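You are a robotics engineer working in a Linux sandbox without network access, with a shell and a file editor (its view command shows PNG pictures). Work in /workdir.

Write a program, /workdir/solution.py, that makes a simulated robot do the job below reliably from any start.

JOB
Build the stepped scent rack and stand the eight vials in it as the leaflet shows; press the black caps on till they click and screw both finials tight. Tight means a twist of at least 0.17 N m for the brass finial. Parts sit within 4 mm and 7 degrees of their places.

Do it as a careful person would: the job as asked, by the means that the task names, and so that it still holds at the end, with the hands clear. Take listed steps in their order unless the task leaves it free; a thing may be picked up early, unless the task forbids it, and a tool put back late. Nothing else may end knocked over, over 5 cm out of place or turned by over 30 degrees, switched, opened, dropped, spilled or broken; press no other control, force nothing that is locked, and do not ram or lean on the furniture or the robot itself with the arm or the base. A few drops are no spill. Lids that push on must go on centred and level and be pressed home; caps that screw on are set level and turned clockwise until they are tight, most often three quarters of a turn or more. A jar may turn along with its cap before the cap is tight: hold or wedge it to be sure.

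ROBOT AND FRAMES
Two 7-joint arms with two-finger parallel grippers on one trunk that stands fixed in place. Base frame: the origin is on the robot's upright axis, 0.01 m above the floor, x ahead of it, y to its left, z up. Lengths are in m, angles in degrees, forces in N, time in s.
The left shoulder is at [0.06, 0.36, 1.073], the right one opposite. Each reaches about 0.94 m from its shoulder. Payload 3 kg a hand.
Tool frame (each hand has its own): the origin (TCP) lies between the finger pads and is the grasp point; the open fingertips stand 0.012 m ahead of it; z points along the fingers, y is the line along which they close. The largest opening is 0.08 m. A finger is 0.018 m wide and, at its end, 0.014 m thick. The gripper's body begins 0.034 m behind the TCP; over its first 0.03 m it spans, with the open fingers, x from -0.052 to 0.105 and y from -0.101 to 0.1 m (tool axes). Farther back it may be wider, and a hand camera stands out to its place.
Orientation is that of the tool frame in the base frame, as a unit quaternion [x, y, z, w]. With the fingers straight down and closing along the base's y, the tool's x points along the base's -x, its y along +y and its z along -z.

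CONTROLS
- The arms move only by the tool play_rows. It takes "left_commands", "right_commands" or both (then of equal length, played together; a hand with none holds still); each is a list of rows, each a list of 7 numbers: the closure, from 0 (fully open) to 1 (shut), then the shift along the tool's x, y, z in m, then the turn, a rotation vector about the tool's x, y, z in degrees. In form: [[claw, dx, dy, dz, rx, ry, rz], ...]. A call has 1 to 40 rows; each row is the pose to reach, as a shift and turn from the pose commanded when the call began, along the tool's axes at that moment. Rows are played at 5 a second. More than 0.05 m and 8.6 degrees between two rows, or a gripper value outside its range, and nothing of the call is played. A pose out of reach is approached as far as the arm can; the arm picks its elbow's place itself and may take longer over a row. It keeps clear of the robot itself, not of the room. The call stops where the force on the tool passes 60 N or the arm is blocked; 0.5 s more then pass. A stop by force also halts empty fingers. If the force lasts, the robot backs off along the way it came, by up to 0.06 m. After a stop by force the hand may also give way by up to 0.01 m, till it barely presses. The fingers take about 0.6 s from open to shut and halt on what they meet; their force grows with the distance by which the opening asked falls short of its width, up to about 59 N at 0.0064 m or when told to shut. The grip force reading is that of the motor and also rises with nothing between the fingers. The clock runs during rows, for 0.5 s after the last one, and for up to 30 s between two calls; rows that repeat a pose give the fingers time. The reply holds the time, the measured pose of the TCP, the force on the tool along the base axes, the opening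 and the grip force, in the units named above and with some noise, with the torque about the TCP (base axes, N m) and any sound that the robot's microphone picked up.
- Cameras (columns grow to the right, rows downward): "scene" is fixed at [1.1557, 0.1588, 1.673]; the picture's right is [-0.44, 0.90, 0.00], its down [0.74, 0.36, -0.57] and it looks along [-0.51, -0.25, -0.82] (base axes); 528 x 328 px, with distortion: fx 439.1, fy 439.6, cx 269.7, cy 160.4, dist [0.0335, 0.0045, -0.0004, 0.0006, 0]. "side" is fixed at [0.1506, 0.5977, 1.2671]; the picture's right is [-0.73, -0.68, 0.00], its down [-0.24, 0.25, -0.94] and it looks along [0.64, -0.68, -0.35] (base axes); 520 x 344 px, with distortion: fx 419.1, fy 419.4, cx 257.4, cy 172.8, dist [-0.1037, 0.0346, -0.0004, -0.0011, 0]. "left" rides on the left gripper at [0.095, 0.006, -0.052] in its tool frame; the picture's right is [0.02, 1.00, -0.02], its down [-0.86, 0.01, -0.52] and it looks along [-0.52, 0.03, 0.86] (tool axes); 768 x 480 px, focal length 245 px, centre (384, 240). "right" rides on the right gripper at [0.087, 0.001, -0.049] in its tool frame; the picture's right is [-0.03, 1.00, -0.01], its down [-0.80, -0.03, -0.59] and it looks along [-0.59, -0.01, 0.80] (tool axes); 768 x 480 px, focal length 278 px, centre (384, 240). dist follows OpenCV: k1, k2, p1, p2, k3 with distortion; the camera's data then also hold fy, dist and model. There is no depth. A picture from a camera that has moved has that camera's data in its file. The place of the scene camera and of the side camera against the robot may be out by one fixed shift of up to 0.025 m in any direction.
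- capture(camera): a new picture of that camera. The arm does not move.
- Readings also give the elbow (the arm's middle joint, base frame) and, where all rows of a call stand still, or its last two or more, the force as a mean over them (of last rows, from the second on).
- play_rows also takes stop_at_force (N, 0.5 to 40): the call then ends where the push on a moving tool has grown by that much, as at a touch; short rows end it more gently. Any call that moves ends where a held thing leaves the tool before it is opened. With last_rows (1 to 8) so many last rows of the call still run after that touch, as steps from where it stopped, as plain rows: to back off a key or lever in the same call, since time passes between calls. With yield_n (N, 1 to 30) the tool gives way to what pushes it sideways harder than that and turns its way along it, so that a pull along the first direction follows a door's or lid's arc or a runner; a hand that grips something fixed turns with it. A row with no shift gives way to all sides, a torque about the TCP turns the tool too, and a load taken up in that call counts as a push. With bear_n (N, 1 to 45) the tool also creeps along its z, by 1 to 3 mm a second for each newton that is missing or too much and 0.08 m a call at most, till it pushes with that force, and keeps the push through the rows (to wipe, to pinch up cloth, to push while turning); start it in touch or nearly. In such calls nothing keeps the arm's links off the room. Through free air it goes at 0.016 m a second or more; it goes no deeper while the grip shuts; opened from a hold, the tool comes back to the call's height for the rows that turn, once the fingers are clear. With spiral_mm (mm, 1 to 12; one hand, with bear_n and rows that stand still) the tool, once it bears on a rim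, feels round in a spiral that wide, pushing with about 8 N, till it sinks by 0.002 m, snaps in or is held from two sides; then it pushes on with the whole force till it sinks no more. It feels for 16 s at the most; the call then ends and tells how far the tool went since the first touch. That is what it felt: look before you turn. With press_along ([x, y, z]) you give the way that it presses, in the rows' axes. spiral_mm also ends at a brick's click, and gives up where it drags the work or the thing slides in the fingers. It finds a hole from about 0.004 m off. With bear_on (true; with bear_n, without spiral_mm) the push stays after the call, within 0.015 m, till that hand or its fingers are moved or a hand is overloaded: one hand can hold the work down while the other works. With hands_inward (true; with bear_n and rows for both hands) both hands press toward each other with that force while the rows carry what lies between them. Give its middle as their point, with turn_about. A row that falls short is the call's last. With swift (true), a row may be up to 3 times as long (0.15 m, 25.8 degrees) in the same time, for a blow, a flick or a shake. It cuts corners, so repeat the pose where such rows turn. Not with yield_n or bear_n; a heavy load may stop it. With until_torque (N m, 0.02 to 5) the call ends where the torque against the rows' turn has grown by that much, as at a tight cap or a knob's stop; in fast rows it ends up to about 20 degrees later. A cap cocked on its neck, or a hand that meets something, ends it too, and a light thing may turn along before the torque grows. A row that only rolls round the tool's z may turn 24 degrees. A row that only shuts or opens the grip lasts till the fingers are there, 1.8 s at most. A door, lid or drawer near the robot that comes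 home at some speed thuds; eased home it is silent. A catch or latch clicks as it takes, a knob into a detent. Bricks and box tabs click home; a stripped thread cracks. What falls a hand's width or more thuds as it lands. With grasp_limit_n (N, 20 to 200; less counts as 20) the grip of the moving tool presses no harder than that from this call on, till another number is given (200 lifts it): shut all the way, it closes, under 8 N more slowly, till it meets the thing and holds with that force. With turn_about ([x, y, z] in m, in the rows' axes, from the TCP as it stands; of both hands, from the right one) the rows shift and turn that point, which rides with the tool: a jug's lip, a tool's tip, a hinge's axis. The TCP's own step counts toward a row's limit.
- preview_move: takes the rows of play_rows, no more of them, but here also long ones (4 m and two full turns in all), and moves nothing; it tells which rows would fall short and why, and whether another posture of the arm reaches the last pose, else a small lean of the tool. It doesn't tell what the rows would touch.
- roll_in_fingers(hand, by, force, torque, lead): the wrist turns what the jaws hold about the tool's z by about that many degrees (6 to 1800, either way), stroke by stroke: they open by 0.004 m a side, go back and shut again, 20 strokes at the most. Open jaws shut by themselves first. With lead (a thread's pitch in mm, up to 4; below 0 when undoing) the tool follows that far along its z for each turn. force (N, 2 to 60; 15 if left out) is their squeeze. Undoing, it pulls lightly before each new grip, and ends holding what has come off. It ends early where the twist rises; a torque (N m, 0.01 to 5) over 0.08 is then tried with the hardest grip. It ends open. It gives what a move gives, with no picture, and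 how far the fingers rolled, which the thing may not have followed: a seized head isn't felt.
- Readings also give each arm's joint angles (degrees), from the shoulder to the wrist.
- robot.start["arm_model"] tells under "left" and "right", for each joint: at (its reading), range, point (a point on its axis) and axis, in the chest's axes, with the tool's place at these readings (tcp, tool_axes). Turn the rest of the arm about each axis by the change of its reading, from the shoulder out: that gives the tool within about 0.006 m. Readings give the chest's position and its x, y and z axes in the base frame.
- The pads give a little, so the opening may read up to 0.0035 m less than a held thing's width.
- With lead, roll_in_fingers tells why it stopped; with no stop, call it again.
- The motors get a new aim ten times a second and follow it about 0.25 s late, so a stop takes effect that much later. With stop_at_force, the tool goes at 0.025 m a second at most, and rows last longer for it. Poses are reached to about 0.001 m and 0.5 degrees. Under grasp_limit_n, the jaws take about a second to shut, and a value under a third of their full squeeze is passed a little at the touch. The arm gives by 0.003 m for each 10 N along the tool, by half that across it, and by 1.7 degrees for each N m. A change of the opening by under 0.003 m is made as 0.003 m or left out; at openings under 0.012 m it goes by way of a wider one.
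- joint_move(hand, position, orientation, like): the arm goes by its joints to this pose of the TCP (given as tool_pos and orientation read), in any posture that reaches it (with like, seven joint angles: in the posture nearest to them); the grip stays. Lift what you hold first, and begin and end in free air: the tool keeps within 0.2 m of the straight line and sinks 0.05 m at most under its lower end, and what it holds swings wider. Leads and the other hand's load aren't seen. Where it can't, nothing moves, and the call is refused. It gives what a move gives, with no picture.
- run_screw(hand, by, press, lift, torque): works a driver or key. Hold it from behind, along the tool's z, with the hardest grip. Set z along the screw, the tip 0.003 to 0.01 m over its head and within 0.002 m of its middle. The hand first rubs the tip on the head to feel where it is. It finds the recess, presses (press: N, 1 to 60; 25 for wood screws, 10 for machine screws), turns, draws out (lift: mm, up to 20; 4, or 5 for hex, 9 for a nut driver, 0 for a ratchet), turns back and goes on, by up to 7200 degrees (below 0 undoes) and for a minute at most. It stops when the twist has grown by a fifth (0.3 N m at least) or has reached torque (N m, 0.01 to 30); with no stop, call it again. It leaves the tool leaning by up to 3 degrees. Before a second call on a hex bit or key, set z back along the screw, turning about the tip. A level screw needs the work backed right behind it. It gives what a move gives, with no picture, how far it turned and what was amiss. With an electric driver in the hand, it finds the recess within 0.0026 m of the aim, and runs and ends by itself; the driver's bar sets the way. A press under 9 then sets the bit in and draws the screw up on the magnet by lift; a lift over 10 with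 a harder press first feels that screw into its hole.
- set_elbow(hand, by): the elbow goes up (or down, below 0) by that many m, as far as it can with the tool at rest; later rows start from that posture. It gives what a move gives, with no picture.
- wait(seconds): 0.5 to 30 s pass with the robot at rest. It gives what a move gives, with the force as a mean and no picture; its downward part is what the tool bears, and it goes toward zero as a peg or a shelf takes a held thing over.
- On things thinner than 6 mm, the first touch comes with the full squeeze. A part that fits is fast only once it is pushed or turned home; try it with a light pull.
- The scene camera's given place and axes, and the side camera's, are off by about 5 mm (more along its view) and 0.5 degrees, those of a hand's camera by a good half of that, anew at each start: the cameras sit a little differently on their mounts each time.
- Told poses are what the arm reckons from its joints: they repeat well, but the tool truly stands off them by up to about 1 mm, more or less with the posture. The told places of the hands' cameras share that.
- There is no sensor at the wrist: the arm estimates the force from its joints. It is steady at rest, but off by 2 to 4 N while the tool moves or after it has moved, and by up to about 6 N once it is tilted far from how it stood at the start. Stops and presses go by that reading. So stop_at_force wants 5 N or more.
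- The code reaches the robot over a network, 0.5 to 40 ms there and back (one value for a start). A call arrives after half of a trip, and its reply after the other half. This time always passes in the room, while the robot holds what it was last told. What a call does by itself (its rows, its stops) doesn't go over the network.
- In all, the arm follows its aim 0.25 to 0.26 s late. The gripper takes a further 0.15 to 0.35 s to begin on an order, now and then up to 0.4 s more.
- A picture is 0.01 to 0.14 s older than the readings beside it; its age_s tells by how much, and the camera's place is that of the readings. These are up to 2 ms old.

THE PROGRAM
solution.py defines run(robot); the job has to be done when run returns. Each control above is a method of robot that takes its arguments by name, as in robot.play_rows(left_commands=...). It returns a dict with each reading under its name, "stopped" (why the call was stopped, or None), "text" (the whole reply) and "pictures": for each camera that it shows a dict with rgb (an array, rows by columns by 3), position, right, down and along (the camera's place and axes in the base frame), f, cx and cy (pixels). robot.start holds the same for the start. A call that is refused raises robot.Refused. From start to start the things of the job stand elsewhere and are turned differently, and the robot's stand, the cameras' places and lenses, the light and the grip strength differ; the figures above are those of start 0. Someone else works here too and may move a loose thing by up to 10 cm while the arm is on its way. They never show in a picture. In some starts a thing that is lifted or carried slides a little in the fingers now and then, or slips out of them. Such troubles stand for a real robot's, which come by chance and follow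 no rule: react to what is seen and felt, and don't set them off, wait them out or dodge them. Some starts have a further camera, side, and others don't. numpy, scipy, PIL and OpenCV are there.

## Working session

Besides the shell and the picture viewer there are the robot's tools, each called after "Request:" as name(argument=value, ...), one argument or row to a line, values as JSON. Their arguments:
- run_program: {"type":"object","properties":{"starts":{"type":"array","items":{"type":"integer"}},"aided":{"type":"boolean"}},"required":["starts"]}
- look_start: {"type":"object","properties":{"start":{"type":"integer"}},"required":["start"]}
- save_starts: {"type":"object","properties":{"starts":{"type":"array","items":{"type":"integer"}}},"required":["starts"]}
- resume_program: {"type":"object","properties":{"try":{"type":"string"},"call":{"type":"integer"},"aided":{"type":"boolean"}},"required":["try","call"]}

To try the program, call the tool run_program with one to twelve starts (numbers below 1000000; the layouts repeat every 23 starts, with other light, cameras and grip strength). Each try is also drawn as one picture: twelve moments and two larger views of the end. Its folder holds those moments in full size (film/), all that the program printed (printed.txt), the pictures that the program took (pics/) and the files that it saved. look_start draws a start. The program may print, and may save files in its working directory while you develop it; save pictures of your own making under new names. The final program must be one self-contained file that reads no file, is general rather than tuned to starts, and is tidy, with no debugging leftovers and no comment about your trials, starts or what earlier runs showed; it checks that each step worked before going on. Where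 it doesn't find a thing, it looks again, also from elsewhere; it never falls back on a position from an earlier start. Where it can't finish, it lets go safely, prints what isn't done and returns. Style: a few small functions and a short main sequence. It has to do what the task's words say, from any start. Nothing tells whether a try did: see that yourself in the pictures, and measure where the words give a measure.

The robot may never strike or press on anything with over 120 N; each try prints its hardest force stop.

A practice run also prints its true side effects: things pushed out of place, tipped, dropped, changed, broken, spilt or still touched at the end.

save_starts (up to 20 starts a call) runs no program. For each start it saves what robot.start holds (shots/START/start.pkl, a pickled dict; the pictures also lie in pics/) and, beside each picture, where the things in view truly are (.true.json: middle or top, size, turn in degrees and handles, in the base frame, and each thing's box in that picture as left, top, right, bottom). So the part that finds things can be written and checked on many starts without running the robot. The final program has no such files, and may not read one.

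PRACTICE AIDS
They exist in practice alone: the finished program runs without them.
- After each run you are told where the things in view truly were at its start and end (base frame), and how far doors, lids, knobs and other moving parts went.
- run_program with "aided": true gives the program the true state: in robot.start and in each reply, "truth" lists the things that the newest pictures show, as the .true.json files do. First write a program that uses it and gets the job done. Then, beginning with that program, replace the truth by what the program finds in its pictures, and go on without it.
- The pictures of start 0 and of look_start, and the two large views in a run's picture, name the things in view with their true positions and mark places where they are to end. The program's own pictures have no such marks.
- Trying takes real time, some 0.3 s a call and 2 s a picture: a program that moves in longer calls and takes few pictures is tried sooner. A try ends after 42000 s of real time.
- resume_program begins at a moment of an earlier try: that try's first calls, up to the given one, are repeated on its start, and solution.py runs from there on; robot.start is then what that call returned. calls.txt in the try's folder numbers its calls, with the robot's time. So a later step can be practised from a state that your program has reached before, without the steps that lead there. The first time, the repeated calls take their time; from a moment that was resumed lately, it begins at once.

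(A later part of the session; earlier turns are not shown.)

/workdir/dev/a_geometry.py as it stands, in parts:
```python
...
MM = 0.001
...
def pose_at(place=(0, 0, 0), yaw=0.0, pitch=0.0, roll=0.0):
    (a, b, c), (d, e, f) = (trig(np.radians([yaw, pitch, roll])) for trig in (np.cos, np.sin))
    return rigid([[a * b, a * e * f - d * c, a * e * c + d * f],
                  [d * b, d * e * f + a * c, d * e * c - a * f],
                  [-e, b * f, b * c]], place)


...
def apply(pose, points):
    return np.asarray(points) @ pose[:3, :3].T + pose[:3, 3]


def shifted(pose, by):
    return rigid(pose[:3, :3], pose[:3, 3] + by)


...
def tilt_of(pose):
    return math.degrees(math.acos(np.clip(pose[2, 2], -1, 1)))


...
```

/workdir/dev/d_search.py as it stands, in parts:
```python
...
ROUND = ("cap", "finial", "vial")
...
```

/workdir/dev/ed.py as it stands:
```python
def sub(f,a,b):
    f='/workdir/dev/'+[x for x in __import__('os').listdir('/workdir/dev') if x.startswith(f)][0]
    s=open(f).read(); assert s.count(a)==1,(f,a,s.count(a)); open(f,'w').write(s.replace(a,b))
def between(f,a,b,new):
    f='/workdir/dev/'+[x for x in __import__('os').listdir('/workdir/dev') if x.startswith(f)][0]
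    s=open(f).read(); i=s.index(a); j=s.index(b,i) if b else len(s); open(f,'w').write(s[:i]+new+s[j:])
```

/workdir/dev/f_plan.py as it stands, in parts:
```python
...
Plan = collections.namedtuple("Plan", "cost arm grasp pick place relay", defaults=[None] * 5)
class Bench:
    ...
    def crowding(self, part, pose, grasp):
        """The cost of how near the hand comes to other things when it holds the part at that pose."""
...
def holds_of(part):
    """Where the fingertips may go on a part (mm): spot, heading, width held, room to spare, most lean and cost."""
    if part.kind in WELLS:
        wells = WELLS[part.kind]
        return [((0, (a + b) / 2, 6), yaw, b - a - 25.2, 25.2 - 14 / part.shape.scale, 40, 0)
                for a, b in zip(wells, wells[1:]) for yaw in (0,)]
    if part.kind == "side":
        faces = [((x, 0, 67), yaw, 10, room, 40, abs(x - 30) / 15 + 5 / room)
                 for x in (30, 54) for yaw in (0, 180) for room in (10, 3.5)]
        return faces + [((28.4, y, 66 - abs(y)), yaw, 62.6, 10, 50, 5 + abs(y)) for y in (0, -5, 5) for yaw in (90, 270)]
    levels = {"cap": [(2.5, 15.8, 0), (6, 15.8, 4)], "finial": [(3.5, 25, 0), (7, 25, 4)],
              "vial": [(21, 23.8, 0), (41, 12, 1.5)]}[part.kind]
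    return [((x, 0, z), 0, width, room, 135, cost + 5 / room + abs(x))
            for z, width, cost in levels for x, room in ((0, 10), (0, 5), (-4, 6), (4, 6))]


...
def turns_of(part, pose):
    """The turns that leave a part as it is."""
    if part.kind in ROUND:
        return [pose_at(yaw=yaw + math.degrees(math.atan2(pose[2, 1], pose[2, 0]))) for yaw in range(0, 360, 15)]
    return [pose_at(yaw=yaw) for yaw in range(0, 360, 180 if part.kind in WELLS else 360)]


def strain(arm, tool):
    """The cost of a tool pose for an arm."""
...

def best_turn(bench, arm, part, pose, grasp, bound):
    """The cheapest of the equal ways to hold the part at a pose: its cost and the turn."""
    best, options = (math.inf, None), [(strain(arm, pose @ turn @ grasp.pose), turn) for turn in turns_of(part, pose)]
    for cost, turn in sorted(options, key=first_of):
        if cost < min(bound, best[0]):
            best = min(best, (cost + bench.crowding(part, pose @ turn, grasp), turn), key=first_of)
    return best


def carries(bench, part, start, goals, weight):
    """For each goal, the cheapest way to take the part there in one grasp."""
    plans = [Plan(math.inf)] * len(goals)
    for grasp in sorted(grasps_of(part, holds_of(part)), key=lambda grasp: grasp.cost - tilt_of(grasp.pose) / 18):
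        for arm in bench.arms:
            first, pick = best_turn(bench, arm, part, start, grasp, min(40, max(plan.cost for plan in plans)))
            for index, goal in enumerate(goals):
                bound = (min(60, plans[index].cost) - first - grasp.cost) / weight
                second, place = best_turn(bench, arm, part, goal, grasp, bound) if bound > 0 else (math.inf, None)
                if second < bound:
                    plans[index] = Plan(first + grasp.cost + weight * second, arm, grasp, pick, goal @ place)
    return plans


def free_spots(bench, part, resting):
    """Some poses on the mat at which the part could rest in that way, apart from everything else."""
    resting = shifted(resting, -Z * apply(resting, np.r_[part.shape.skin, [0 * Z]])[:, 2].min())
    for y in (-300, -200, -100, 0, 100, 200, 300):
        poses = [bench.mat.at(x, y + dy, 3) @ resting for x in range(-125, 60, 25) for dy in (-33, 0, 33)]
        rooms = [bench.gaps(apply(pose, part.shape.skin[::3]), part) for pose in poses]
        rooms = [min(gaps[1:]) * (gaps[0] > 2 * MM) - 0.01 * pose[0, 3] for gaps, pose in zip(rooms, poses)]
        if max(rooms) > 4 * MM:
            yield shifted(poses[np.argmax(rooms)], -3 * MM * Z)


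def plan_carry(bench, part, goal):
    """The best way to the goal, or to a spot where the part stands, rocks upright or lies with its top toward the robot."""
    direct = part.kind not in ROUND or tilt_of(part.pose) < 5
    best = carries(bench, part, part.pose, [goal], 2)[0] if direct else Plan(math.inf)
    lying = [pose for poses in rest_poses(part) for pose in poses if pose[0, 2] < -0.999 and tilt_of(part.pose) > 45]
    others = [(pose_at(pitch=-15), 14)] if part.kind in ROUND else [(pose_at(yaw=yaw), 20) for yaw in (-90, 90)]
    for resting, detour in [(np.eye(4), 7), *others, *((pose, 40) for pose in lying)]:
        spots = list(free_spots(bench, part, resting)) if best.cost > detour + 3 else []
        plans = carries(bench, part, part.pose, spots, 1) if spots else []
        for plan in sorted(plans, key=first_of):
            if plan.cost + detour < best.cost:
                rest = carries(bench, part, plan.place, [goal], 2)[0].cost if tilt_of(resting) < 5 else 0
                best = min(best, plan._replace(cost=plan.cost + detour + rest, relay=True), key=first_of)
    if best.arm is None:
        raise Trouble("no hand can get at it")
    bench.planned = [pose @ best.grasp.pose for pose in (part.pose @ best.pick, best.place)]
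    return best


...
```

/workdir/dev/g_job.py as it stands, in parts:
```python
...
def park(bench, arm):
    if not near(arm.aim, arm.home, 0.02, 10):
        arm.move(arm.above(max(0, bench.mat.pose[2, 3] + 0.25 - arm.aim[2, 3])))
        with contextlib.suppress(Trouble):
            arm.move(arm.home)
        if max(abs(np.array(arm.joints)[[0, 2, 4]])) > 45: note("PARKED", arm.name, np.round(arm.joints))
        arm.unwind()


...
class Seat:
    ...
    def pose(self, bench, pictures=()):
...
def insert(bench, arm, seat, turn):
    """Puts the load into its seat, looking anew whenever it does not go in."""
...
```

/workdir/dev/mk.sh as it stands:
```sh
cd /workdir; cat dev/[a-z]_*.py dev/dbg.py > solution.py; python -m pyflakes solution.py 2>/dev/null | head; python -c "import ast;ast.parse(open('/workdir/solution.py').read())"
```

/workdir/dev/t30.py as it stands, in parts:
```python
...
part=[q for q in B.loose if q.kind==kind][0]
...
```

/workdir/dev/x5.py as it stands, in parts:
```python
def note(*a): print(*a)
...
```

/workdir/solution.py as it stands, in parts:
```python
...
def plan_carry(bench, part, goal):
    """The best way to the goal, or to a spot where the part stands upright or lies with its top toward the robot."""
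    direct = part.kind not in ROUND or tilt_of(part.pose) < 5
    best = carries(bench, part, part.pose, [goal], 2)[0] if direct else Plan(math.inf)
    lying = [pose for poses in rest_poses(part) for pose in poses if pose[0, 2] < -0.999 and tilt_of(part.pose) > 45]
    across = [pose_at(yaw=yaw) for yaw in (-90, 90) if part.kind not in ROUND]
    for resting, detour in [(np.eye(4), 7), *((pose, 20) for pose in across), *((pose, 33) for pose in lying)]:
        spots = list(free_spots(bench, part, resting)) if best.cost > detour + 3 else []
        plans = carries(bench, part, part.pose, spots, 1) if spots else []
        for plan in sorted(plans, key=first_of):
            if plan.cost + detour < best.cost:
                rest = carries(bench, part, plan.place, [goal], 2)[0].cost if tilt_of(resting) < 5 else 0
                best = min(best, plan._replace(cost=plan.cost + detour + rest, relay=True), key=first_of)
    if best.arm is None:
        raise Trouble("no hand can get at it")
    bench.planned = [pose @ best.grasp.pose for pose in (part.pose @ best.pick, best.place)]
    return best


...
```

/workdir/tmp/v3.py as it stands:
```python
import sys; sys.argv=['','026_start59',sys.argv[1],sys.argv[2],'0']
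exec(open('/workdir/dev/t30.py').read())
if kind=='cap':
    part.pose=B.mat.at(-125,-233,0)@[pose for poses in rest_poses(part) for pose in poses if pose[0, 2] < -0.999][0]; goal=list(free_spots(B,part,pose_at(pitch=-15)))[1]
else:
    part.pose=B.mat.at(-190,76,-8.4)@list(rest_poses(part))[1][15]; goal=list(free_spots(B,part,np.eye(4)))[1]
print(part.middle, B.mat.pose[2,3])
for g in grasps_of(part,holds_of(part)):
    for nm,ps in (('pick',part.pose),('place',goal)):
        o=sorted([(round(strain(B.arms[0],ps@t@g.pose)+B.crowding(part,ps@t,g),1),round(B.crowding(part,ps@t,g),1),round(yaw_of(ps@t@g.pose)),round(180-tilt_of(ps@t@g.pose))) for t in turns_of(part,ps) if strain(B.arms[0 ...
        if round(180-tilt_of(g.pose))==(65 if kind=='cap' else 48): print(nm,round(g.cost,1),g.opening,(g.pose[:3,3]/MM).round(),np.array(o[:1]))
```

```bash
cd /workdir && python - <<'E'
import sys; sys.path.insert(0,'dev')
from ed import *
between('f_','def best_turn','def carries','''def best_turn(bench, arm, part, pose, grasp, bound, slant=False):
    """The cheapest of the equal ways to hold the part at a pose, or at a slant from which it rocks into it."""
    best, turns = (math.inf, None), turns_of(part, pose)
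    if slant and tilt_of(pose) < 5:
        turns = [turn @ pose_at(2.5 * MM * Z, 0, math.copysign(17, grasp.pose[0, 2])) for turn in turns]
    for cost, turn in sorted(((strain(arm, pose @ turn @ grasp.pose), turn) for turn in turns), key=first_of):
        if cost < min(bound, best[0]):
            best = min(best, (cost + bench.crowding(part, pose @ turn, grasp), turn), key=first_of)
    return best


''')
sub('f_','''    plans = [Plan(math.inf)] * len(goals)
''','''    plans, slant = [Plan(math.inf)] * len(goals), part.kind in ROUND and tilt_of(start) > 45
''')
sub('f_','''best_turn(bench, arm, part, goal, grasp, bound) if''','''best_turn(bench, arm, part, goal, grasp, bound, slant) if''')
sub('f_','''    others = [(pose_at(pitch=-15), 14)] if part.kind in ROUND else [(pose_at(yaw=yaw), 20) for yaw in (-90, 90)]
    for resting, detour in [(np.eye(4), 7), *others, *((pose, 40) for pose in lying)]:''','''    across = [pose_at(yaw=yaw) for yaw in (-90, 90) if part.kind not in ROUND]
    for resting, detour in [(np.eye(4), 7), *((pose, 20) for pose in across), *((pose, 40) for pose in lying)]:''')
sub('f_','''where the part stands, rocks upright or lies''','''where the part stands upright or lies''')
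sub('f_','''    resting = shifted(resting, -Z * apply(resting, np.r_[part.shape.skin, [0 * Z]])[:, 2].min())
    for y in''','''    for y in''')
E
sed -i 's/B.mat.at(-190,76,-8.4)@list(rest_poses(part))\[1\]\[15\]/B.mat.at(-204,76,-8.4)@list(rest_poses(part))[1][30]/' tmp/v3.py; python tmp/v3.py 21 side | grep -v "\[\]"
export OMP_NUM_THREADS=1; (python dev/t30.py 026_start59 60 finial 8 > tmp/o1; python dev/t30.py 026_start59 45 cap 8 >> tmp/o1) & (python dev/t30.py 025_start16 112 vial 8 > tmp/o2); wait; cat tmp/o1 tmp/o2
```

```text
[ 0.5617 -0.2151  0.8179] 0.8211815458182246
pick 5 0.0674 [26.  5. 76.] [[3559.1 3543.7  174.    42. ]]
place 5 0.0674 [26. -5. 76.] [[2061.9 2054.6   84.    48. ]]
place 5 0.0674 [26. -5. 76.] [[2058.5 2049.6  -96.    48. ]]
pick 5 0.0674 [26.  5. 76.] [[159.9 154.4  -6.   42. ]]
pick 10 0.0674 [26.  1. 71.] [[4776.  4760.6  174.    42. ]]
place 10 0.0674 [ 26. -10.  71.] [[3002.9 2994.1  -96.    48. ]]
pick 10 0.0674 [26.  1. 71.] [[1084.3 1078.8   -6.    42. ]]
place 10 0.0674 [26. -1. 71.] [[3015.4 3008.    84.    48. ]]
place 10 0.0674 [26. -1. 71.] [[3002.9 2994.1  -96.    48. ]]
pick 10 0.0674 [26. 10. 71.] [[20.2 14.7 -6.  42. ]]
[-188 -131    1] t130 a160: R* 43[w32 -20/20>-6/20]t90 R* 18[w32 -6/25>9/48]t17 R 1[w32 -0/0>9/0]t0 8s
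[-192   34    4] t90 a-80: R* 18[w32 -80/42>9/31]t17 R 1[w32 -0/0>9/0]t0 9s
[ -51 -119   10] t128 a40: FAIL 2s
[ -42 -215   10] t128 a-160: R* 43[w32 20/18>-6/20]t90 R* 18[w32 -6/25>9/48]t17 R 1[w32 -0/0>9/0]t0 9s
[-69 127  10] t128 a60: R* 56[w29 69/22>174/20]t90 R* 18[w32 -6/25>9/48]t17 R 1[w32 -0/0>9/0]t0 8s
[-174   64    2] t128 a40: R* 49[w32 40/18>174/20]t90 R* 18[w32 -6/25>9/48]t17 R 1[w32 -0/0>9/0]t0 7s
[  69 -137   12] t90 a140: FAIL 2s
[-183  160    2] t128 a0: R* 48[w32 -180/18>-6/20]t90 R* 18[w32 -6/25>9/48]t17 R 1[w32 -0/0>9/0]t0 9s
[-105  182    6] t0 a0: R 1[w24 60/0>9/0]t0 1s
[-9 40 77] t90 a-80: R* 43[w24 100/0>-6/0]t90 R* 24[w24 -6/25>39/48]t17 R 1[w24 -0/0>9/0]t0 6s
[ 57 154   7] t90 a-60: FAIL 1s
[  3 -44  77] t90 a180: R* 43[w24 -0/0>-6/0]t90 R* 24[w24 -6/25>39/48]t17 R 1[w24 -0/0>9/0]t0 7s
[-51 310   7] t90 a-80: R* 54[w20 100/0>-6/0]t90 R* 24[w24 -6/25>39/48]t17 R 1[w24 -0/0>9/0]t0 8s
[-105  250    7] t90 a140: FAIL 4s
[-165 -293    0] t90 a-100: R* 47[w20 80/15>-6/0]t90 R* 24[w24 -6/25>39/48]t17 R 1[w24 -0/0>9/0]t0 9s
[  6 175   7] t180 a0: FAIL 3s
[-132  280   24] t0 a0: R 13[w21 30/32>19/32]t0 15s
[-138  -71   11] t90 a40: R* 43[w33 40/0>-176/0]t90 R* 26[w33 4/25>139/48]t17 R 11[w33 30/32>19/32]t0 21s
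[ -12 -242   11] t90 a80: R* 45[w21 80/15>-176/0]t90 L* 26[w33 4/25>-131/48]t17 R 11[w33 30/32>19/32]t0 25s
[-177  103    3] t90 a-80: L* 34[w17 -80/25>-26/48]t17 L 11[w33 -15/32>-26/32]t0 19s
[-201 -110    3] t90 a80: R* 25[w33 80/42>19/31]t17 R 11[w33 15/32>19/32]t0 20s
[-12  16  84] t90 a0: R* 49[w33 180/20>4/20]t90 R* 26[w33 4/25>139/48]t17 R 11[w33 30/32>19/32]t0 20s
[-180 -161    3] t90 a140: R* 25[w33 140/42>19/31]t17 R 11[w33 15/32>19/32]t0 18s
[-57 199  11] t90 a80: L* 52[w29 -100/0>4/0]t90 L* 43[w33 4/25>-131/48]t17 R 11[w33 30/32>19/32]t0 23s
```

```bash
cd /workdir && python - <<'E'
import sys; sys.path.insert(0,'dev')
from ed import *
sub('g_','''        if max(abs(np.array(arm.joints)[[0, 2, 4]])) > 45: note("PARKED", arm.name, np.round(arm.joints))
''','')
E
bash dev/mk.sh; OMP_NUM_THREADS=1 python dev/t17.py 1 9 | cut -c1-600 & OMP_NUM_THREADS=1 python dev/t17.py 16 | cut -c1-700; wait
```

```text
16  sid: L* 14[w20 0/0>-175/0] r L* 14[w20 5/0>-175/0] L 5[w20 5/18>5/18] thr: r r cap: r l r l two: R 10[w40 0/32>5/32] fin: R 5[w34 15/18>20/18] S(r 14 65/40 0s) L 7[w34 -45/25>-25/25] S(l 14 27/40 0s) via: R 8[w33 75/25>20/25] L 12[w21 -30/32>-25/32] L* 11[w33 -120/0>-25/0] r L 7[w33 -15/25>-10/25] l r l l 62s
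1  sid: r r thr: r r cap: r r r R 8[w22 0/6>25/6] two: r fin: r S(r 26 137/0 0s) r S(r 26 152/0 0s) via: r r r r r r r r 55s
9  sid: R 8[w70 -85/0>90/0] r thr: r r cap: r r r r two: r fin: r S(r 26 143/0 0s) R* 17[w34 -7/23>0/48] R* 9[w34 0/11>0/6] r S(r 26 150/0 0s) via: R* 82[w28 0/23>-180/20] R* 19[w21 0/25>0/48] R* 9[w32 0/11>0/6] r r r r r r r r 55s
```

Request:
run_program(
  starts=[59,63,64,66,67,68,51,83],
)

```text
start 59: the program ran to its end; ended at 1179 s after 664 calls; force stops 0; side effects: none; picture: runs/027_start59/film.png
truly, at the start (base frame, m): stepped side middle [0.755, -0.157, 0.871], turned 84.0 degrees; stepped side middle [0.748, -0.128, 0.871], turned 82.0 degrees; three well rail middle [0.627, -0.533, 0.835], turned -100.0 degrees; red essence vial middle [0.795, -0.044, 0.846], turned -96.0 degrees; green essence vial middle [0.824, -0.018, 0.846], turned -28.0 degrees; blue essence vial middle [0.647, -0.033, 0.846], turned -176.0 degrees; three well rail middle [0.761, -0.537, 0.835], turned 83.0 degrees; yellow essence vial middle [0.787, 0.021, 0.846], turned -173.0 degrees; pink essence vial middle [0.671, 0.025, 0.846], turned 24.0 degrees; teal essence vial middle [0.662, -0.07, 0.846], turned -139.0 degrees; two well rail middle [0.699, -0.524, 0.835], turned -100.0 degrees; purple essence vial middle [0.759, -0.028, 0.846], turned -6.0 degrees; orange essence vial middle [0.702, -0.043, 0.846], turned 42.0 degrees; black pin cap middle [0.658, -0.113, 0.829], turned -25.0 degrees; black pin cap middle [0.563, -0.496, 0.821], turned 152.0 degrees; black pin cap middle [0.581, -0.347, 0.821], turned -174.0 degrees
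truly, at the end (base frame, m): stepped side middle [0.734, -0.385, 0.877], turned -96.0 degrees; stepped side middle [0.751, -0.22, 0.877], turned -97.0 degrees; three well rail middle [0.706, -0.299, 0.86], turned -96.0 degrees; red essence vial middle [0.711, -0.255, 0.881], turned -116.0 degrees; green essence vial middle [0.706, -0.299, 0.881], turned -64.0 degrees; blue essence vial middle [0.701, -0.343, 0.881], turned 151.0 degrees; three well rail middle [0.742, -0.303, 0.886], turned 85.0 degrees; yellow essence vial middle [0.747, -0.258, 0.907], turned 151.0 degrees; pink essence vial middle [0.742, -0.302, 0.907], turned 3.0 degrees; teal essence vial middle [0.738, -0.347, 0.907], turned 156.0 degrees; two well rail middle [0.779, -0.307, 0.911], turned -96.0 degrees; purple essence vial middle [0.782, -0.281, 0.933], turned -2.0 degrees; orange essence vial middle [0.776, -0.332, 0.933], turned 21.0 degrees; black pin cap middle [0.751, -0.22, 0.899], turned -71.0 degrees; black pin cap middle [0.697, -0.381, 0.875], turned 166.0 degrees; black pin cap middle [0.734, -0.385, 0.899], turned -161.0 degrees
                                                                                                                                                                                                                                                                                                                                                                                                                                                                                                                                                                                                                                                                                                                                                                                                                                                                                                                                                                                                                                                                                                                                                                                                                                                                                                            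                                                                                                                                                                                                                                                                                                                                                                                                                                                                                                                                                                                                                                                                                                                                                                                                                                                                                                                                                                                                                                                                                                                                                                                                                                                                                    end

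start 63: the program ran to its end; ended at 1256 s after 669 calls; force stops 0; side effects: none; picture: runs/027_start63/film.png
truly, at the start (base frame, m): stepped side middle [0.787, -0.133, 0.869], turned 93.0 degrees; stepped side middle [0.792, -0.103, 0.869], turned 89.0 degrees; three well rail middle [0.689, -0.548, 0.832], turned 90.0 degrees; red essence vial middle [0.798, -0.022, 0.843], turned 126.0 degrees; green essence vial middle [0.673, -0.049, 0.843], turned -164.0 degrees; orange essence vial middle [0.829, 0.016, 0.843], turned 68.0 degrees; three well rail middle [0.815, -0.558, 0.832], turned -82.0 degrees; pink essence vial middle [0.779, 0.022, 0.843], turned -115.0 degrees; yellow essence vial middle [0.669, 0.001, 0.843], turned 26.0 degrees; teal essence vial middle [0.84, -0.047, 0.843], turned -142.0 degrees; two well rail middle [0.747, -0.543, 0.832], turned -87.0 degrees; purple essence vial middle [0.734, 0.023, 0.843], turned -61.0 degrees; blue essence vial middle [0.742, -0.069, 0.843], turned -169.0 degrees; black pin cap middle [0.663, -0.196, 0.826], turned 0.0 degrees; black pin cap middle [0.688, -0.095, 0.826], turned -111.0 degrees; black pin cap middle [0.681, -0.39, 0.826], turned 149.0 degrees
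truly, at the end (base frame, m): stepped side middle [0.824, -0.207, 0.875], turned -119.0 degrees; stepped side middle [0.742, -0.354, 0.875], turned -119.0 degrees; three well rail middle [0.75, -0.262, 0.857], turned 61.0 degrees; red essence vial middle [0.801, -0.019, 0.843], turned 126.0 degrees; green essence vial middle [0.675, -0.045, 0.843], turned -164.0 degrees; orange essence vial middle [0.831, 0.019, 0.843], turned 68.0 degrees; three well rail middle [0.783, -0.281, 0.884], turned -119.0 degrees; pink essence vial middle [0.781, 0.026, 0.843], turned -115.0 degrees; yellow essence vial middle [0.671, 0.005, 0.843], turned 26.0 degrees; teal essence vial middle [0.842, -0.044, 0.843], turned -142.0 degrees; two well rail middle [0.815, -0.299, 0.91], turned -119.0 degrees; purple essence vial middle [0.737, 0.026, 0.843], turned -61.0 degrees; blue essence vial middle [0.744, -0.066, 0.843], turned -169.0 degrees; black pin cap middle [0.791, -0.189, 0.871], turned -44.0 degrees; black pin cap middle [0.742, -0.354, 0.898], turned 159.0 degrees; black pin cap middle [0.709, -0.336, 0.871], turned 121.0 degrees
                                                                                                                                                                                                                                                                                                                                                                                                                                                                                                                                                                                                                                                                                                                                                                                                                                                                                                                                                                                                                                                                                                                                                                                                                                                                                                       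                                                                                                                                                                                                                                                                                                                                                                                                                                                                                                                                                                                                                                                                                                                                                                                                                                                                                                                                                                                                                                                                                                                                                                                                                                                                                         end

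start 64: the program ran to its end; ended at 1071 s after 561 calls; force stops 0; side effects: none; picture: runs/027_start64/film.png
truly, at the start (base frame, m): stepped side middle [0.698, -0.102, 0.884], turned 88.0 degrees; stepped side middle [0.7, -0.051, 0.884], turned 88.0 degrees; three well rail middle [0.729, -0.502, 0.845], turned 75.0 degrees; red essence vial middle [0.586, 0.053, 0.857], turned 105.0 degrees; yellow essence vial middle [0.778, 0.001, 0.857], turned -52.0 degrees; orange essence vial middle [0.727, -0.001, 0.857], turned -38.0 degrees; three well rail middle [0.647, -0.5, 0.845], turned 88.0 degrees; pink essence vial middle [0.772, 0.069, 0.857], turned -11.0 degrees; green essence vial middle [0.627, 0.059, 0.857], turned -97.0 degrees; purple essence vial middle [0.674, 0.063, 0.857], turned 126.0 degrees; two well rail middle [0.572, -0.519, 0.845], turned -78.0 degrees; teal essence vial middle [0.682, -0.002, 0.857], turned 50.0 degrees; blue essence vial middle [0.557, -0.011, 0.857], turned 127.0 degrees; black pin cap middle [0.593, -0.164, 0.839], turned 50.0 degrees; black pin cap middle [0.557, -0.203, 0.839], turned 80.0 degrees; black pin cap middle [0.623, -0.073, 0.839], turned 24.0 degrees
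truly, at the end (base frame, m): stepped side middle [0.7, -0.17, 0.89], turned -93.0 degrees; stepped side middle [0.692, -0.346, 0.89], turned -93.0 degrees; three well rail middle [0.695, -0.258, 0.899], turned 87.0 degrees; red essence vial middle [0.587, 0.053, 0.857], turned 105.0 degrees; yellow essence vial middle [0.779, 0.001, 0.857], turned -52.0 degrees; orange essence vial middle [0.728, -0.001, 0.857], turned -38.0 degrees; three well rail middle [0.657, -0.257, 0.871], turned 88.0 degrees; pink essence vial middle [0.772, 0.069, 0.857], turned -11.0 degrees; green essence vial middle [0.627, 0.059, 0.857], turned -97.0 degrees; purple essence vial middle [0.675, 0.063, 0.857], turned 126.0 degrees; two well rail middle [0.735, -0.261, 0.926], turned -93.0 degrees; teal essence vial middle [0.682, -0.002, 0.857], turned 50.0 degrees; blue essence vial middle [0.558, -0.011, 0.857], turned 127.0 degrees; black pin cap middle [0.692, -0.346, 0.913], turned 66.0 degrees; black pin cap middle [0.661, -0.169, 0.886], turned 62.0 degrees; black pin cap middle [0.7, -0.17, 0.913], turned -36.0 degrees
                                                                                                                                                                                                                                                                                                                                                                                                                                                                                                                                                                                                                                                                                                                                                                                                                                                                                                                                                                                                                                                                                                                                                                                                                                                                                                                        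                                                                                                                                                                                                                                                                                                                                                                                                                                                                                                                                                                                                                                                                                                                                                                                                                                                                                                                                                                                                                                                                                                                                                                                                                                                                        end

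start 66: the program ran to its end; ended at 1040 s after 610 calls; force stops 0; side effects: none; picture: runs/027_start66/film.png
truly, at the start (base frame, m): stepped side middle [0.704, -0.163, 0.882], turned 82.0 degrees; stepped side middle [0.715, -0.115, 0.882], turned 81.0 degrees; three well rail middle [0.637, -0.533, 0.844], turned -85.0 degrees; red essence vial middle [0.753, 0.009, 0.856], turned -72.0 degrees; purple essence vial middle [0.604, 0.011, 0.856], turned 159.0 degrees; teal essence vial middle [0.674, -0.06, 0.856], turned 11.0 degrees; three well rail middle [0.711, -0.55, 0.844], turned 83.0 degrees; yellow essence vial middle [0.717, -0.066, 0.856], turned -90.0 degrees; pink essence vial middle [0.724, 0.034, 0.856], turned 30.0 degrees; blue essence vial middle [0.651, 0.006, 0.856], turned -94.0 degrees; two well rail middle [0.563, -0.545, 0.844], turned 88.0 degrees; orange essence vial middle [0.625, -0.046, 0.856], turned 42.0 degrees; green essence vial middle [0.786, -0.046, 0.856], turned 4.0 degrees; black pin cap middle [0.547, -0.209, 0.83], turned 5.0 degrees; black pin cap middle [0.569, -0.263, 0.838], turned -54.0 degrees; black pin cap middle [0.597, -0.404, 0.838], turned -39.0 degrees
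truly, at the end (base frame, m): stepped side middle [0.713, -0.215, 0.888], turned -97.0 degrees; stepped side middle [0.691, -0.385, 0.888], turned -97.0 degrees; three well rail middle [0.665, -0.295, 0.87], turned -97.0 degrees; red essence vial middle [0.671, -0.25, 0.892], turned -125.0 degrees; purple essence vial middle [0.665, -0.295, 0.892], turned 137.0 degrees; teal essence vial middle [0.659, -0.34, 0.892], turned -26.0 degrees; three well rail middle [0.702, -0.3, 0.897], turned 83.0 degrees; yellow essence vial middle [0.709, -0.254, 0.919], turned -110.0 degrees; pink essence vial middle [0.702, -0.3, 0.919], turned 8.0 degrees; blue essence vial middle [0.696, -0.345, 0.919], turned -132.0 degrees; two well rail middle [0.74, -0.305, 0.923], turned 83.0 degrees; orange essence vial middle [0.743, -0.278, 0.945], turned 20.0 degrees; green essence vial middle [0.736, -0.331, 0.945], turned -18.0 degrees; black pin cap middle [0.713, -0.215, 0.911], turned 28.0 degrees; black pin cap middle [0.691, -0.385, 0.911], turned -62.0 degrees; black pin cap middle [0.675, -0.21, 0.884], turned -46.0 degrees
                                                                                                                                                                                                                                                                                                                                                                                                                                                                                                                                                                                                                                                                                                                                                                                                                                                                                                                                                                                                                                                                                                                                                                                                                                                                                                                  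                                                                                                                                                                                                                                                                                                                                                                                                                                                                                                                                                                                                                                                                                                                                                                                                                                                                                                                                                                                                                                                                                                                                                                                                                                                                              end

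start 67: the program ran to its end; ended at 1183 s after 681 calls; force stops 0; side effects: none; picture: runs/027_start67/film.png
truly, at the start (base frame, m): stepped side middle [0.773, 0.023, 0.887], turned 96.0 degrees; stepped side middle [0.764, 0.09, 0.887], turned 95.0 degrees; three well rail middle [0.767, -0.365, 0.85], turned 71.0 degrees; red essence vial middle [0.622, 0.153, 0.861], turned -80.0 degrees; teal essence vial middle [0.774, 0.206, 0.861], turned -36.0 degrees; purple essence vial middle [0.703, 0.141, 0.861], turned 41.0 degrees; three well rail middle [0.69, -0.434, 0.849], turned -66.0 degrees; pink essence vial middle [0.648, 0.212, 0.861], turned -161.0 degrees; orange essence vial middle [0.778, 0.151, 0.861], turned 113.0 degrees; green essence vial middle [0.693, 0.185, 0.861], turned 149.0 degrees; two well rail middle [0.843, -0.328, 0.85], turned -98.0 degrees; yellow essence vial middle [0.744, 0.176, 0.861], turned 28.0 degrees; blue essence vial middle [0.647, 0.112, 0.861], turned 0.0 degrees; black pin cap middle [0.681, -0.061, 0.843], turned -164.0 degrees; black pin cap middle [0.678, 0.058, 0.843], turned -18.0 degrees; black pin cap middle [0.637, -0.25, 0.836], turned 65.0 degrees
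truly, at the end (base frame, m): stepped side middle [0.795, -0.197, 0.893], turned -85.0 degrees; stepped side middle [0.779, -0.025, 0.893], turned -85.0 degrees; three well rail middle [0.75, -0.115, 0.875], turned 95.0 degrees; red essence vial middle [0.746, -0.069, 0.898], turned -91.0 degrees; teal essence vial middle [0.749, -0.114, 0.898], turned -31.0 degrees; purple essence vial middle [0.753, -0.16, 0.898], turned 17.0 degrees; three well rail middle [0.788, -0.112, 0.902], turned -85.0 degrees; pink essence vial middle [0.783, -0.065, 0.924], turned 144.0 degrees; orange essence vial middle [0.788, -0.111, 0.924], turned 102.0 degrees; green essence vial middle [0.792, -0.158, 0.924], turned 124.0 degrees; two well rail middle [0.825, -0.107, 0.929], turned -85.0 degrees; yellow essence vial middle [0.824, -0.081, 0.951], turned 19.0 degrees; blue essence vial middle [0.828, -0.133, 0.951], turned -39.0 degrees; black pin cap middle [0.757, -0.2, 0.89], turned -144.0 degrees; black pin cap middle [0.741, -0.029, 0.89], turned -88.0 degrees; black pin cap middle [0.795, -0.197, 0.917], turned 85.0 degrees
                                                                                                                                                                                                                                                                                                                                                                                                                                                                                                                                                                                                                                                                                                                                                                                                                                                                                                                                                                                                                                                                                                                                                                                                                                                                                                               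                                                                                                                                                                                                                                                                                                                                                                                                                                                                                                                                                                                                                                                                                                                                                                                                                                                                                                                                                                                                                                                                                                                                                                                                                                                                                 end

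start 68: the program ran to its end; ended at 1068 s after 609 calls; force stops 0; side effects: none; picture: runs/027_start68/film.png
truly, at the start (base frame, m): stepped side middle [0.758, -0.162, 0.888], turned 94.0 degrees; stepped side middle [0.74, -0.074, 0.888], turned 88.0 degrees; three well rail middle [0.702, -0.554, 0.849], turned 77.0 degrees; red essence vial middle [0.777, -0.044, 0.861], turned 92.0 degrees; teal essence vial middle [0.697, 0.015, 0.861], turned 88.0 degrees; purple essence vial middle [0.652, 0.007, 0.861], turned -90.0 degrees; three well rail middle [0.629, -0.547, 0.849], turned 83.0 degrees; pink essence vial middle [0.614, -0.036, 0.861], turned -35.0 degrees; orange essence vial middle [0.737, 0.009, 0.861], turned 76.0 degrees; green essence vial middle [0.653, -0.035, 0.861], turned 30.0 degrees; two well rail middle [0.778, -0.561, 0.849], turned 84.0 degrees; yellow essence vial middle [0.624, -0.073, 0.861], turned 5.0 degrees; blue essence vial middle [0.734, -0.027, 0.861], turned 81.0 degrees; black pin cap middle [0.596, -0.415, 0.843], turned -75.0 degrees; black pin cap middle [0.597, -0.276, 0.843], turned -145.0 degrees; black pin cap middle [0.646, -0.121, 0.843], turned -98.0 degrees
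truly, at the end (base frame, m): stepped side middle [0.75, -0.21, 0.894], turned -92.0 degrees; stepped side middle [0.745, -0.385, 0.894], turned -92.0 degrees; three well rail middle [0.748, -0.297, 0.903], turned 89.0 degrees; red essence vial middle [0.71, -0.25, 0.898], turned 62.0 degrees; teal essence vial middle [0.71, -0.297, 0.898], turned 77.0 degrees; purple essence vial middle [0.708, -0.344, 0.898], turned -121.0 degrees; three well rail middle [0.709, -0.296, 0.876], turned 89.0 degrees; pink essence vial middle [0.749, -0.251, 0.926], turned -51.0 degrees; orange essence vial middle [0.748, -0.297, 0.926], turned 60.0 degrees; green essence vial middle [0.748, -0.344, 0.926], turned -17.0 degrees; two well rail middle [0.787, -0.299, 0.93], turned 89.0 degrees; yellow essence vial middle [0.787, -0.272, 0.953], turned -41.0 degrees; blue essence vial middle [0.786, -0.327, 0.953], turned -3.0 degrees; black pin cap middle [0.706, -0.384, 0.89], turned -77.0 degrees; black pin cap middle [0.745, -0.385, 0.918], turned -135.0 degrees; black pin cap middle [0.75, -0.21, 0.918], turned -160.0 degrees
                                                                                                                                                                                                                                                                                                                                                                                                                                                                                                                                                                                                                                                                                                                                                                                                                                                                                                                                                                                                                                                                                                                                                                                                                                                                                                                   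                                                                                                                                                                                                                                                                                                                                                                                                                                                                                                                                                                                                                                                                                                                                                                                                                                                                                                                                                                                                                                                                                                                                                                                                                                                                             end

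start 51: the program ran to its end; ended at 1544 s after 871 calls; force stops 0; side effects: none; picture: runs/027_start51/film.png
truly, at the start (base frame, m): stepped side middle [0.835, 0.139, 0.886], turned 97.0 degrees; stepped side middle [0.819, 0.163, 0.886], turned 95.0 degrees; three well rail middle [0.929, -0.231, 0.85], turned -80.0 degrees; red essence vial middle [0.78, 0.252, 0.861], turned 4.0 degrees; green essence vial middle [0.709, 0.18, 0.861], turned 9.0 degrees; teal essence vial middle [0.706, 0.304, 0.861], turned 31.0 degrees; three well rail middle [0.787, -0.269, 0.85], turned 101.0 degrees; orange essence vial middle [0.842, 0.325, 0.861], turned 49.0 degrees; yellow essence vial middle [0.746, 0.27, 0.861], turned 68.0 degrees; blue essence vial middle [0.806, 0.277, 0.861], turned 40.0 degrees; two well rail middle [0.857, -0.243, 0.85], turned -85.0 degrees; pink essence vial middle [0.892, 0.243, 0.861], turned 20.0 degrees; purple essence vial middle [0.692, 0.246, 0.861], turned 178.0 degrees; black pin cap middle [0.684, 0.084, 0.836], turned 148.0 degrees; black pin cap middle [0.731, 0.075, 0.844], turned 164.0 degrees; black pin cap middle [0.701, -0.07, 0.836], turned 164.0 degrees
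truly, at the end (base frame, m): stepped side middle [0.866, -0.091, 0.892], turned -84.0 degrees; stepped side middle [0.847, 0.075, 0.892], turned -84.0 degrees; three well rail middle [0.857, -0.008, 0.901], turned -84.0 degrees; red essence vial middle [0.814, 0.032, 0.896], turned 10.0 degrees; green essence vial middle [0.818, -0.012, 0.896], turned 15.0 degrees; teal essence vial middle [0.824, -0.056, 0.896], turned 23.0 degrees; three well rail middle [0.819, -0.012, 0.875], turned 97.0 degrees; orange essence vial middle [0.852, 0.036, 0.922], turned 56.0 degrees; yellow essence vial middle [0.857, -0.008, 0.922], turned 74.0 degrees; blue essence vial middle [0.862, -0.052, 0.922], turned 2.0 degrees; two well rail middle [0.893, -0.003, 0.927], turned -83.0 degrees; pink essence vial middle [0.891, 0.023, 0.948], turned -34.0 degrees; purple essence vial middle [0.896, -0.028, 0.948], turned 169.0 degrees; black pin cap middle [0.847, 0.075, 0.915], turned 108.0 degrees; black pin cap middle [0.81, 0.071, 0.889], turned -175.0 degrees; black pin cap middle [0.866, -0.091, 0.915], turned 163.0 degrees
                                                                                                                                                                                                                                                                                                                                                                                                                                                                                                                                                                                                                                                                                                                                                                                                                                                                                                                                                                                                                                                                                                                                                                                                                                                                                                                    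                                                                                                                                                                                                                                                                                                                                                                                                                                                                                                                                                                                                                                                                                                                                                                                                                                                                                                                                                                                                                                                                                                                                                                                                                                                                            end

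start 83: the program ran to its end; ended at 1035 s after 572 calls; force stops 0; side effects: none; picture: runs/027_start83/film.png
truly, at the start (base frame, m): stepped side middle [0.694, -0.127, 0.873], turned 90.0 degrees; stepped side middle [0.695, -0.078, 0.873], turned 90.0 degrees; three well rail middle [0.649, -0.514, 0.835], turned 84.0 degrees; red essence vial middle [0.589, -0.014, 0.846], turned 15.0 degrees; teal essence vial middle [0.61, -0.07, 0.846], turned -15.0 degrees; purple essence vial middle [0.719, -0.03, 0.846], turned -8.0 degrees; three well rail middle [0.539, -0.526, 0.827], turned 97.0 degrees; pink essence vial middle [0.748, 0.011, 0.846], turned 111.0 degrees; orange essence vial middle [0.701, 0.047, 0.846], turned -58.0 degrees; green essence vial middle [0.631, 0.016, 0.846], turned -4.0 degrees; two well rail middle [0.727, -0.52, 0.835], turned -90.0 degrees; yellow essence vial middle [0.642, -0.021, 0.846], turned -45.0 degrees; blue essence vial middle [0.562, -0.036, 0.846], turned -87.0 degrees; black pin cap middle [0.583, -0.209, 0.829], turned 96.0 degrees; black pin cap middle [0.553, -0.077, 0.829], turned 142.0 degrees; black pin cap middle [0.616, -0.11, 0.829], turned -173.0 degrees
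truly, at the end (base frame, m): stepped side middle [0.697, -0.194, 0.878], turned -91.0 degrees; stepped side middle [0.695, -0.366, 0.878], turned -91.0 degrees; three well rail middle [0.658, -0.28, 0.861], turned 90.0 degrees; red essence vial middle [0.659, -0.234, 0.883], turned 0.0 degrees; teal essence vial middle [0.659, -0.28, 0.883], turned -31.0 degrees; purple essence vial middle [0.658, -0.325, 0.883], turned -39.0 degrees; three well rail middle [0.695, -0.28, 0.888], turned 90.0 degrees; pink essence vial middle [0.695, -0.234, 0.91], turned 66.0 degrees; orange essence vial middle [0.695, -0.281, 0.91], turned -74.0 degrees; green essence vial middle [0.694, -0.326, 0.91], turned -34.0 degrees; two well rail middle [0.734, -0.28, 0.914], turned -91.0 degrees; yellow essence vial middle [0.735, -0.253, 0.936], turned -91.0 degrees; blue essence vial middle [0.733, -0.307, 0.936], turned -102.0 degrees; black pin cap middle [0.657, -0.365, 0.875], turned 95.0 degrees; black pin cap middle [0.697, -0.194, 0.902], turned 111.0 degrees; black pin cap middle [0.695, -0.366, 0.902], turned 126.0 degrees
                                                                                                                                                                                                                                                                                                                                                                                                                                                                                                                                                                                                                                                                                                                                                                                                                                                                                                                                                                                                                                                                                                                                                                                                                                                                                                                  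                                                                                                                                                                                                                                                                                                                                                                                                                                                                                                                                                                                                                                                                                                                                                                                                                                                                                                                                                                                                                                                                                                                                                                                                                                                                              end
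```

```bash
cd /workdir; python dev/log.py 027 | cut -c1-2600
```

```text
### 027_start51 found(brass finial 0.53 [720.9 -230.8 841.1] yaw -62.2 tilt 0) OFF@38/13([1.4 3. 0.4] [-0.1 -0.1 0.1]) lf0.36|S39/14 left RELAY 32[w9/12 7/6>-83/6] right 8[w9/18 97/25>7/25]|S82/22 left RELAY 17[w9/18 -175/0>7/0] OFF@87/22([1.8 -1.3 2.4] [0.1 -0. -0.1]) left 7[w9/18 7/25>7/25] h1:4.1|R128/30|R152/35 right 7[w21/30 10/25>7/25]|C173/40 p12|C195/43 p13|C220/46|C244/49 p12|R270/52 right 45[w29/38 -174/41>-173/40] mouth(0.48 d[-0.1 0.2 -0.3] r[0. 0. 0.]) mouth(0.49 d[-0.2 -0. 0.1] r[0. 0. 0.])|F296/57 right 13[w23/32 30/32>22/32] stroke@318/62(right 12 59 48). tw(1852.5 8 0.23) tw(2625.0 1 0.27) tw(2655.0 4 0.43)|F475/64 right RELAY 15[w23/32 13/0>22/0] left 7[w23/32 -31/25>-23/25] stroke@516/72(left 14 30 48).... tw(2287.5 5 0.14).. tw(2655.0 8 0.7)|V right 12[w22/31 30/32>22/32] set(0.66 d[1.2 1.2 -1.4] r[0. 0. 0.]) rack(0.49)|V left 12[w22/31 30/32>-23/32]|V left RELAY 13[w22/31 -0/0>-23/0] OFF@739/87([-0.8 2.1 -2.5] [-0.3 -0.2 -0.1])|V left 9[w22/27 -15/25>-8/25]|V|V left 8[w11/20 -15/25>-23/25]|V|V DONE@871/117()

### 027_start59 found(oak side 0.61 [755.7 -155.1 870.7] yaw 174.3 tilt 1) found(brass finial 0.61 [585.3 -252. 825.2] yaw 10.9 tilt 0) found(brass finial 0.48 [542.1 -414.2 822.4] yaw 150.4 tilt 129) lf0.67|S39/14|S62/19|R85/24|R106/29|C127/34|C147/37 p16|C170/40 p13|C193/43 p17|R216/46|F238/51 stroke@259/56(right 26 137 0).... tw(2302.5 10 0.28) tw(2332.5 2 0.39)|F350/58 right RELAY 43[w23/32 -20/19>-6/20] right RELAY 18[w23/32 -6/25>-6/48] right RELAY 9[w23/32 -5/11>9/6] held(0.84 d[0.1 0. 1.8] r[-0. -0. -0.]) stroke@410/71(right 26 152 0) tw(1567.5 9 0.18). tw(2295.0 15 0.26) tw(2325.0 1 0.41)|V|V|V|V|V|V|V|V DONE@664/113()

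### 027_start63 lf0.47|S39/14|S62/19|R85/24|R106/29|C127/34 p45|C153/37 p44|C180/40 p36|C206/43 p34|R232/46|F254/51 stroke@275/56(right 26 142 0). tw(1245.0 6 0.14). tw(2265.0 5 0.29) tw(2295.0 2 0.4) rack(0.34) TROUBLE@360/58(brass finial: the rack is not where it was) stroke@386/68(right 26 99 0) tw(30.0 1 0.37)|F403/70 h1:8.7 stroke@426/75(right 19 73 25). tw(2152.5 18 0.15) tw(2287.5 18 0.14) tw(2317.5 4 0.41) rack(0.28) TROUBLE@517/77(brass finial: the rack is not where it was) rack(0.27) stroke@543/87(right 16 66 12) tw(30.0 1 0.37) rack(0.27) TROUBLE@560/89(brass finial: the rack is not where it was) rack(0.24) stroke@586/99(right 14 50 32) TROUBLE@595/99(brass finial: the fingers do not hold it) OFF@613/104([-1. -1.2 -3.8] [0.2 0.2 0.]) rack(0.24) stroke@622/109(right 17 67 25) TROUBLE@630/109(brass finial: the fingers do not hold it) rack(0.26) stroke@657/119(right 18 73 25) TROUBLE@666/119(brass finial: the fingers do not hold it)
Not done: brass finial: the fingers do not hold it. That step and those after it are left undone.

### 027_start64 found(brass finial 0.57 [510.9 -305. 834.1] yaw -161.5 tilt 129) lf0.48|S39/14 h1:14. h2:13.7 h3:14.1 h4:14. h5:14.1 h6:12.7 h7:13.1 h8:14. h9:13.9 h10:6.9|S82/19|R105/24|R126/29 held(0.37 d[0.7 0.3 1.] r[0.3 1. 0.4]) slid@138/32(0.88 d[1. -0. 2.9] r[0.2 7.7 0.4])|C147/34 p35|C171/37 p41|C197/40 p34|C222/43 p39|R248/46 LOST@259/48(0.0 [0.7 0. 0.7] stopped in row 3 (right hand): the held thing left the tool; the commanded pose is now the measured one) TROUBLE@259/48(maple two well rail: it slipped out of the fingers)|F310/63 set(0.00 d[7.1 2.6 -0.5] r[0. 0. -0.]) sought@314/65(0.88 d[55.8 -46.9 -0.4] r[0. 0. -0.]) stroke@335/70(right 26 140 0). tw(2025.0 6 0.39)|F399/72 left RELAY 43[w24/34 -40/20>-2/20] right RELAY 42[w24/29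 -3/15>-2/0] LOST@432/77(0.0 [0.2 0.4 0.5] stopped in row 3 (right hand): the held thing left the tool; the commanded pose is now the measured one) TROUBLE@432/77(brass finial: it slipped out of the fingers) HEARD@433/77(heard: thud, thud) found(brass finial 0.00 [539.5 -230. 839.7] yaw 176.6 tilt 91) right RELAY 18[w24/34 -3/26>-2/48] set(0.00 d[-1.1 2.1 13.8] r[8.4 -21. -1.4]) sought@467/89(0.63 d[72.9 -38.1 11.5] r[142.1 -4.7 -104.4]) right RELAY 9[w24/34 0/5>-2/12] set(0.33 d[14. 2.6 -2.4] r[1.4 20.1 -0.8]) sought@471/91(0.43 d[-50.3 120.3 -70.] r[25.1 61. 35.9]) TROUBLE@471/91(brass finial: it is not seen) found(brass finial 0.29 [539.2 -183.5 832.] yaw 168.4 tilt 78) right RELAY 33[w24/34 -12/13>-2/48] set(0.00 d[-3.7 0.4 -11.4] r[-3.6 4.3 -0.6]) sought@505/103(0.64 d[334.5 326.7 8.4] r[129. 3.3 -21.]) TROUBLE@505/103(brass finial: no hand can get at it) cal0.61 found(brass finial 0.00 [715.6 -553.7 841.8] yaw 91.1 tilt 125) TROUBLE@531/113(brass finial: no hand can get at it) cal0.60 found(brass finial 0.52 [780.3 -443. 848.] yaw -23.9 tilt 51) TROUBLE@557/123(brass finial: no hand can get at it)
Not done: brass finial: no hand can get at it. That step and those after it are left undone.

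### 027_start66 lf0.53|S39/14|S62/19|R85/24|R106/29|C127/34 p17|C149/37 p16|C172/40 p16|C195/43 p23|R219/46|F241/51 stroke@262/56(right 26 136 0)... tw(1890.0 17 0.39)|F339/58 placed(0.80 d[0.4 0.8 4.] r[0. 0. 29.8]) stroke@360/63(right 26 150 0). tw(1860.0 6 0.27) tw(1890.0 2 0.24) tw(1927.5 5 0.28) tw(1957.5 4 0.25)|V|V|V|V|V|V|V|V DONE@610/105()

### 027_start67 found(maple three well rail 0.84 [689.9 -434.2 848.8] yaw 24.4 tilt 8) lf0.45|S39/14|S62/19 left 10[w10/19 -175/18>5/18] OFF@66/19([2.4 -0.6 2.4] [0.2 -0. -0.1])|R88/24 LOST@101/26(0.0 [0.5 -1.1 0.3] stopped in row 3 (right hand): the held thing left the tool; the commanded pose is now the measured one) TROUBLE@101/26(maple three well rail: it slipped out of the fingers) cal0.60 held(0.18 d[-0.1 0.3 -0.1] r[0.3 0.3 0.1]) slid@143/39(0.90 d[0.2 -0.1 3.9] r[0.2 -0.9 0.1])|R152/41|C173/46 p23|C196/49 p22|C220/52 p21|C244/55 p20|R268/58|F290/63 stroke@311/68(right 22 88 18)... tw(1935.0 17 0.44)|F393/70 stroke@414/75(right 16 81 25) tw(337.5 15 0.18) tw(450.0 15 0.16) tw(1125.0 15 0.14). tw(1942.5 15 0.5)|V|V right 8[w11/21 30/25>20/25]|V|V left 8[w23/32 0/25>-10/25]|V|V|V|V OFF@658/112([-1.4 -0.3 -2.9] [-0. -0.4 0.2]) DONE@681/117()

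### 027_start68 found(maple three well rail 0.60 [702.7 -553.9 849.2] yaw -12.5 tilt 1) found(maple two well rail 0.60 [778.5 -560.9 849.2] yaw -5.5 tilt 0) lf0.56|S39/14|S62/19|R85/24|R106/29|C127/34 p17|C149/37 p16|C172/40 p23|C196/43 p14|R219/46 held(0.45 d[0.8 -0.2 2.2] r[0.1 0.2 0.4]) slid@232/49(0.87 d[1. -0. 2.9] r[0.5 0.5 0.3])|F241/51 stroke@262/56(right 26 141 0).. tw(1987.5 16 0.22) tw(2017.5 2 0.32) tw(2047.5 2 0.35) tw(2092.5 6 0.46)|F347/58 held(0.35 d[-0. -0.5 -0.4] r[0. -0. 0.]) slid@359/61(0.89 d[0.4 -0. 3.4] r[-0.3 -0.5 -0.]) stroke@368/63(right 26 149 0).. tw(1965.0 21 0.26) tw(1995.0 1 0.32) tw(2025.0 2 0.36)|V|V|V|V|V|V|V|V DONE@609/105()

### 027_start83 found(maple three well rail 0.64 [539.1 -526.4 826.8] yaw 6.7 tilt 11) lf0.52|S39/14|S62/19|R85/24|R106/29|C127/34 p18|C149/37 p25|C173/40 p22|C197/43 p24|R221/46|F243/51 stroke@264/56(right 26 142 0). tw(1830.0 3 0.24) tw(1860.0 2 0.36)|F329/58 stroke@350/63(right 26 157 0) tw(1837.5 20 0.36)|V|V|V|V|V|V|V|V DONE@572/105()
```

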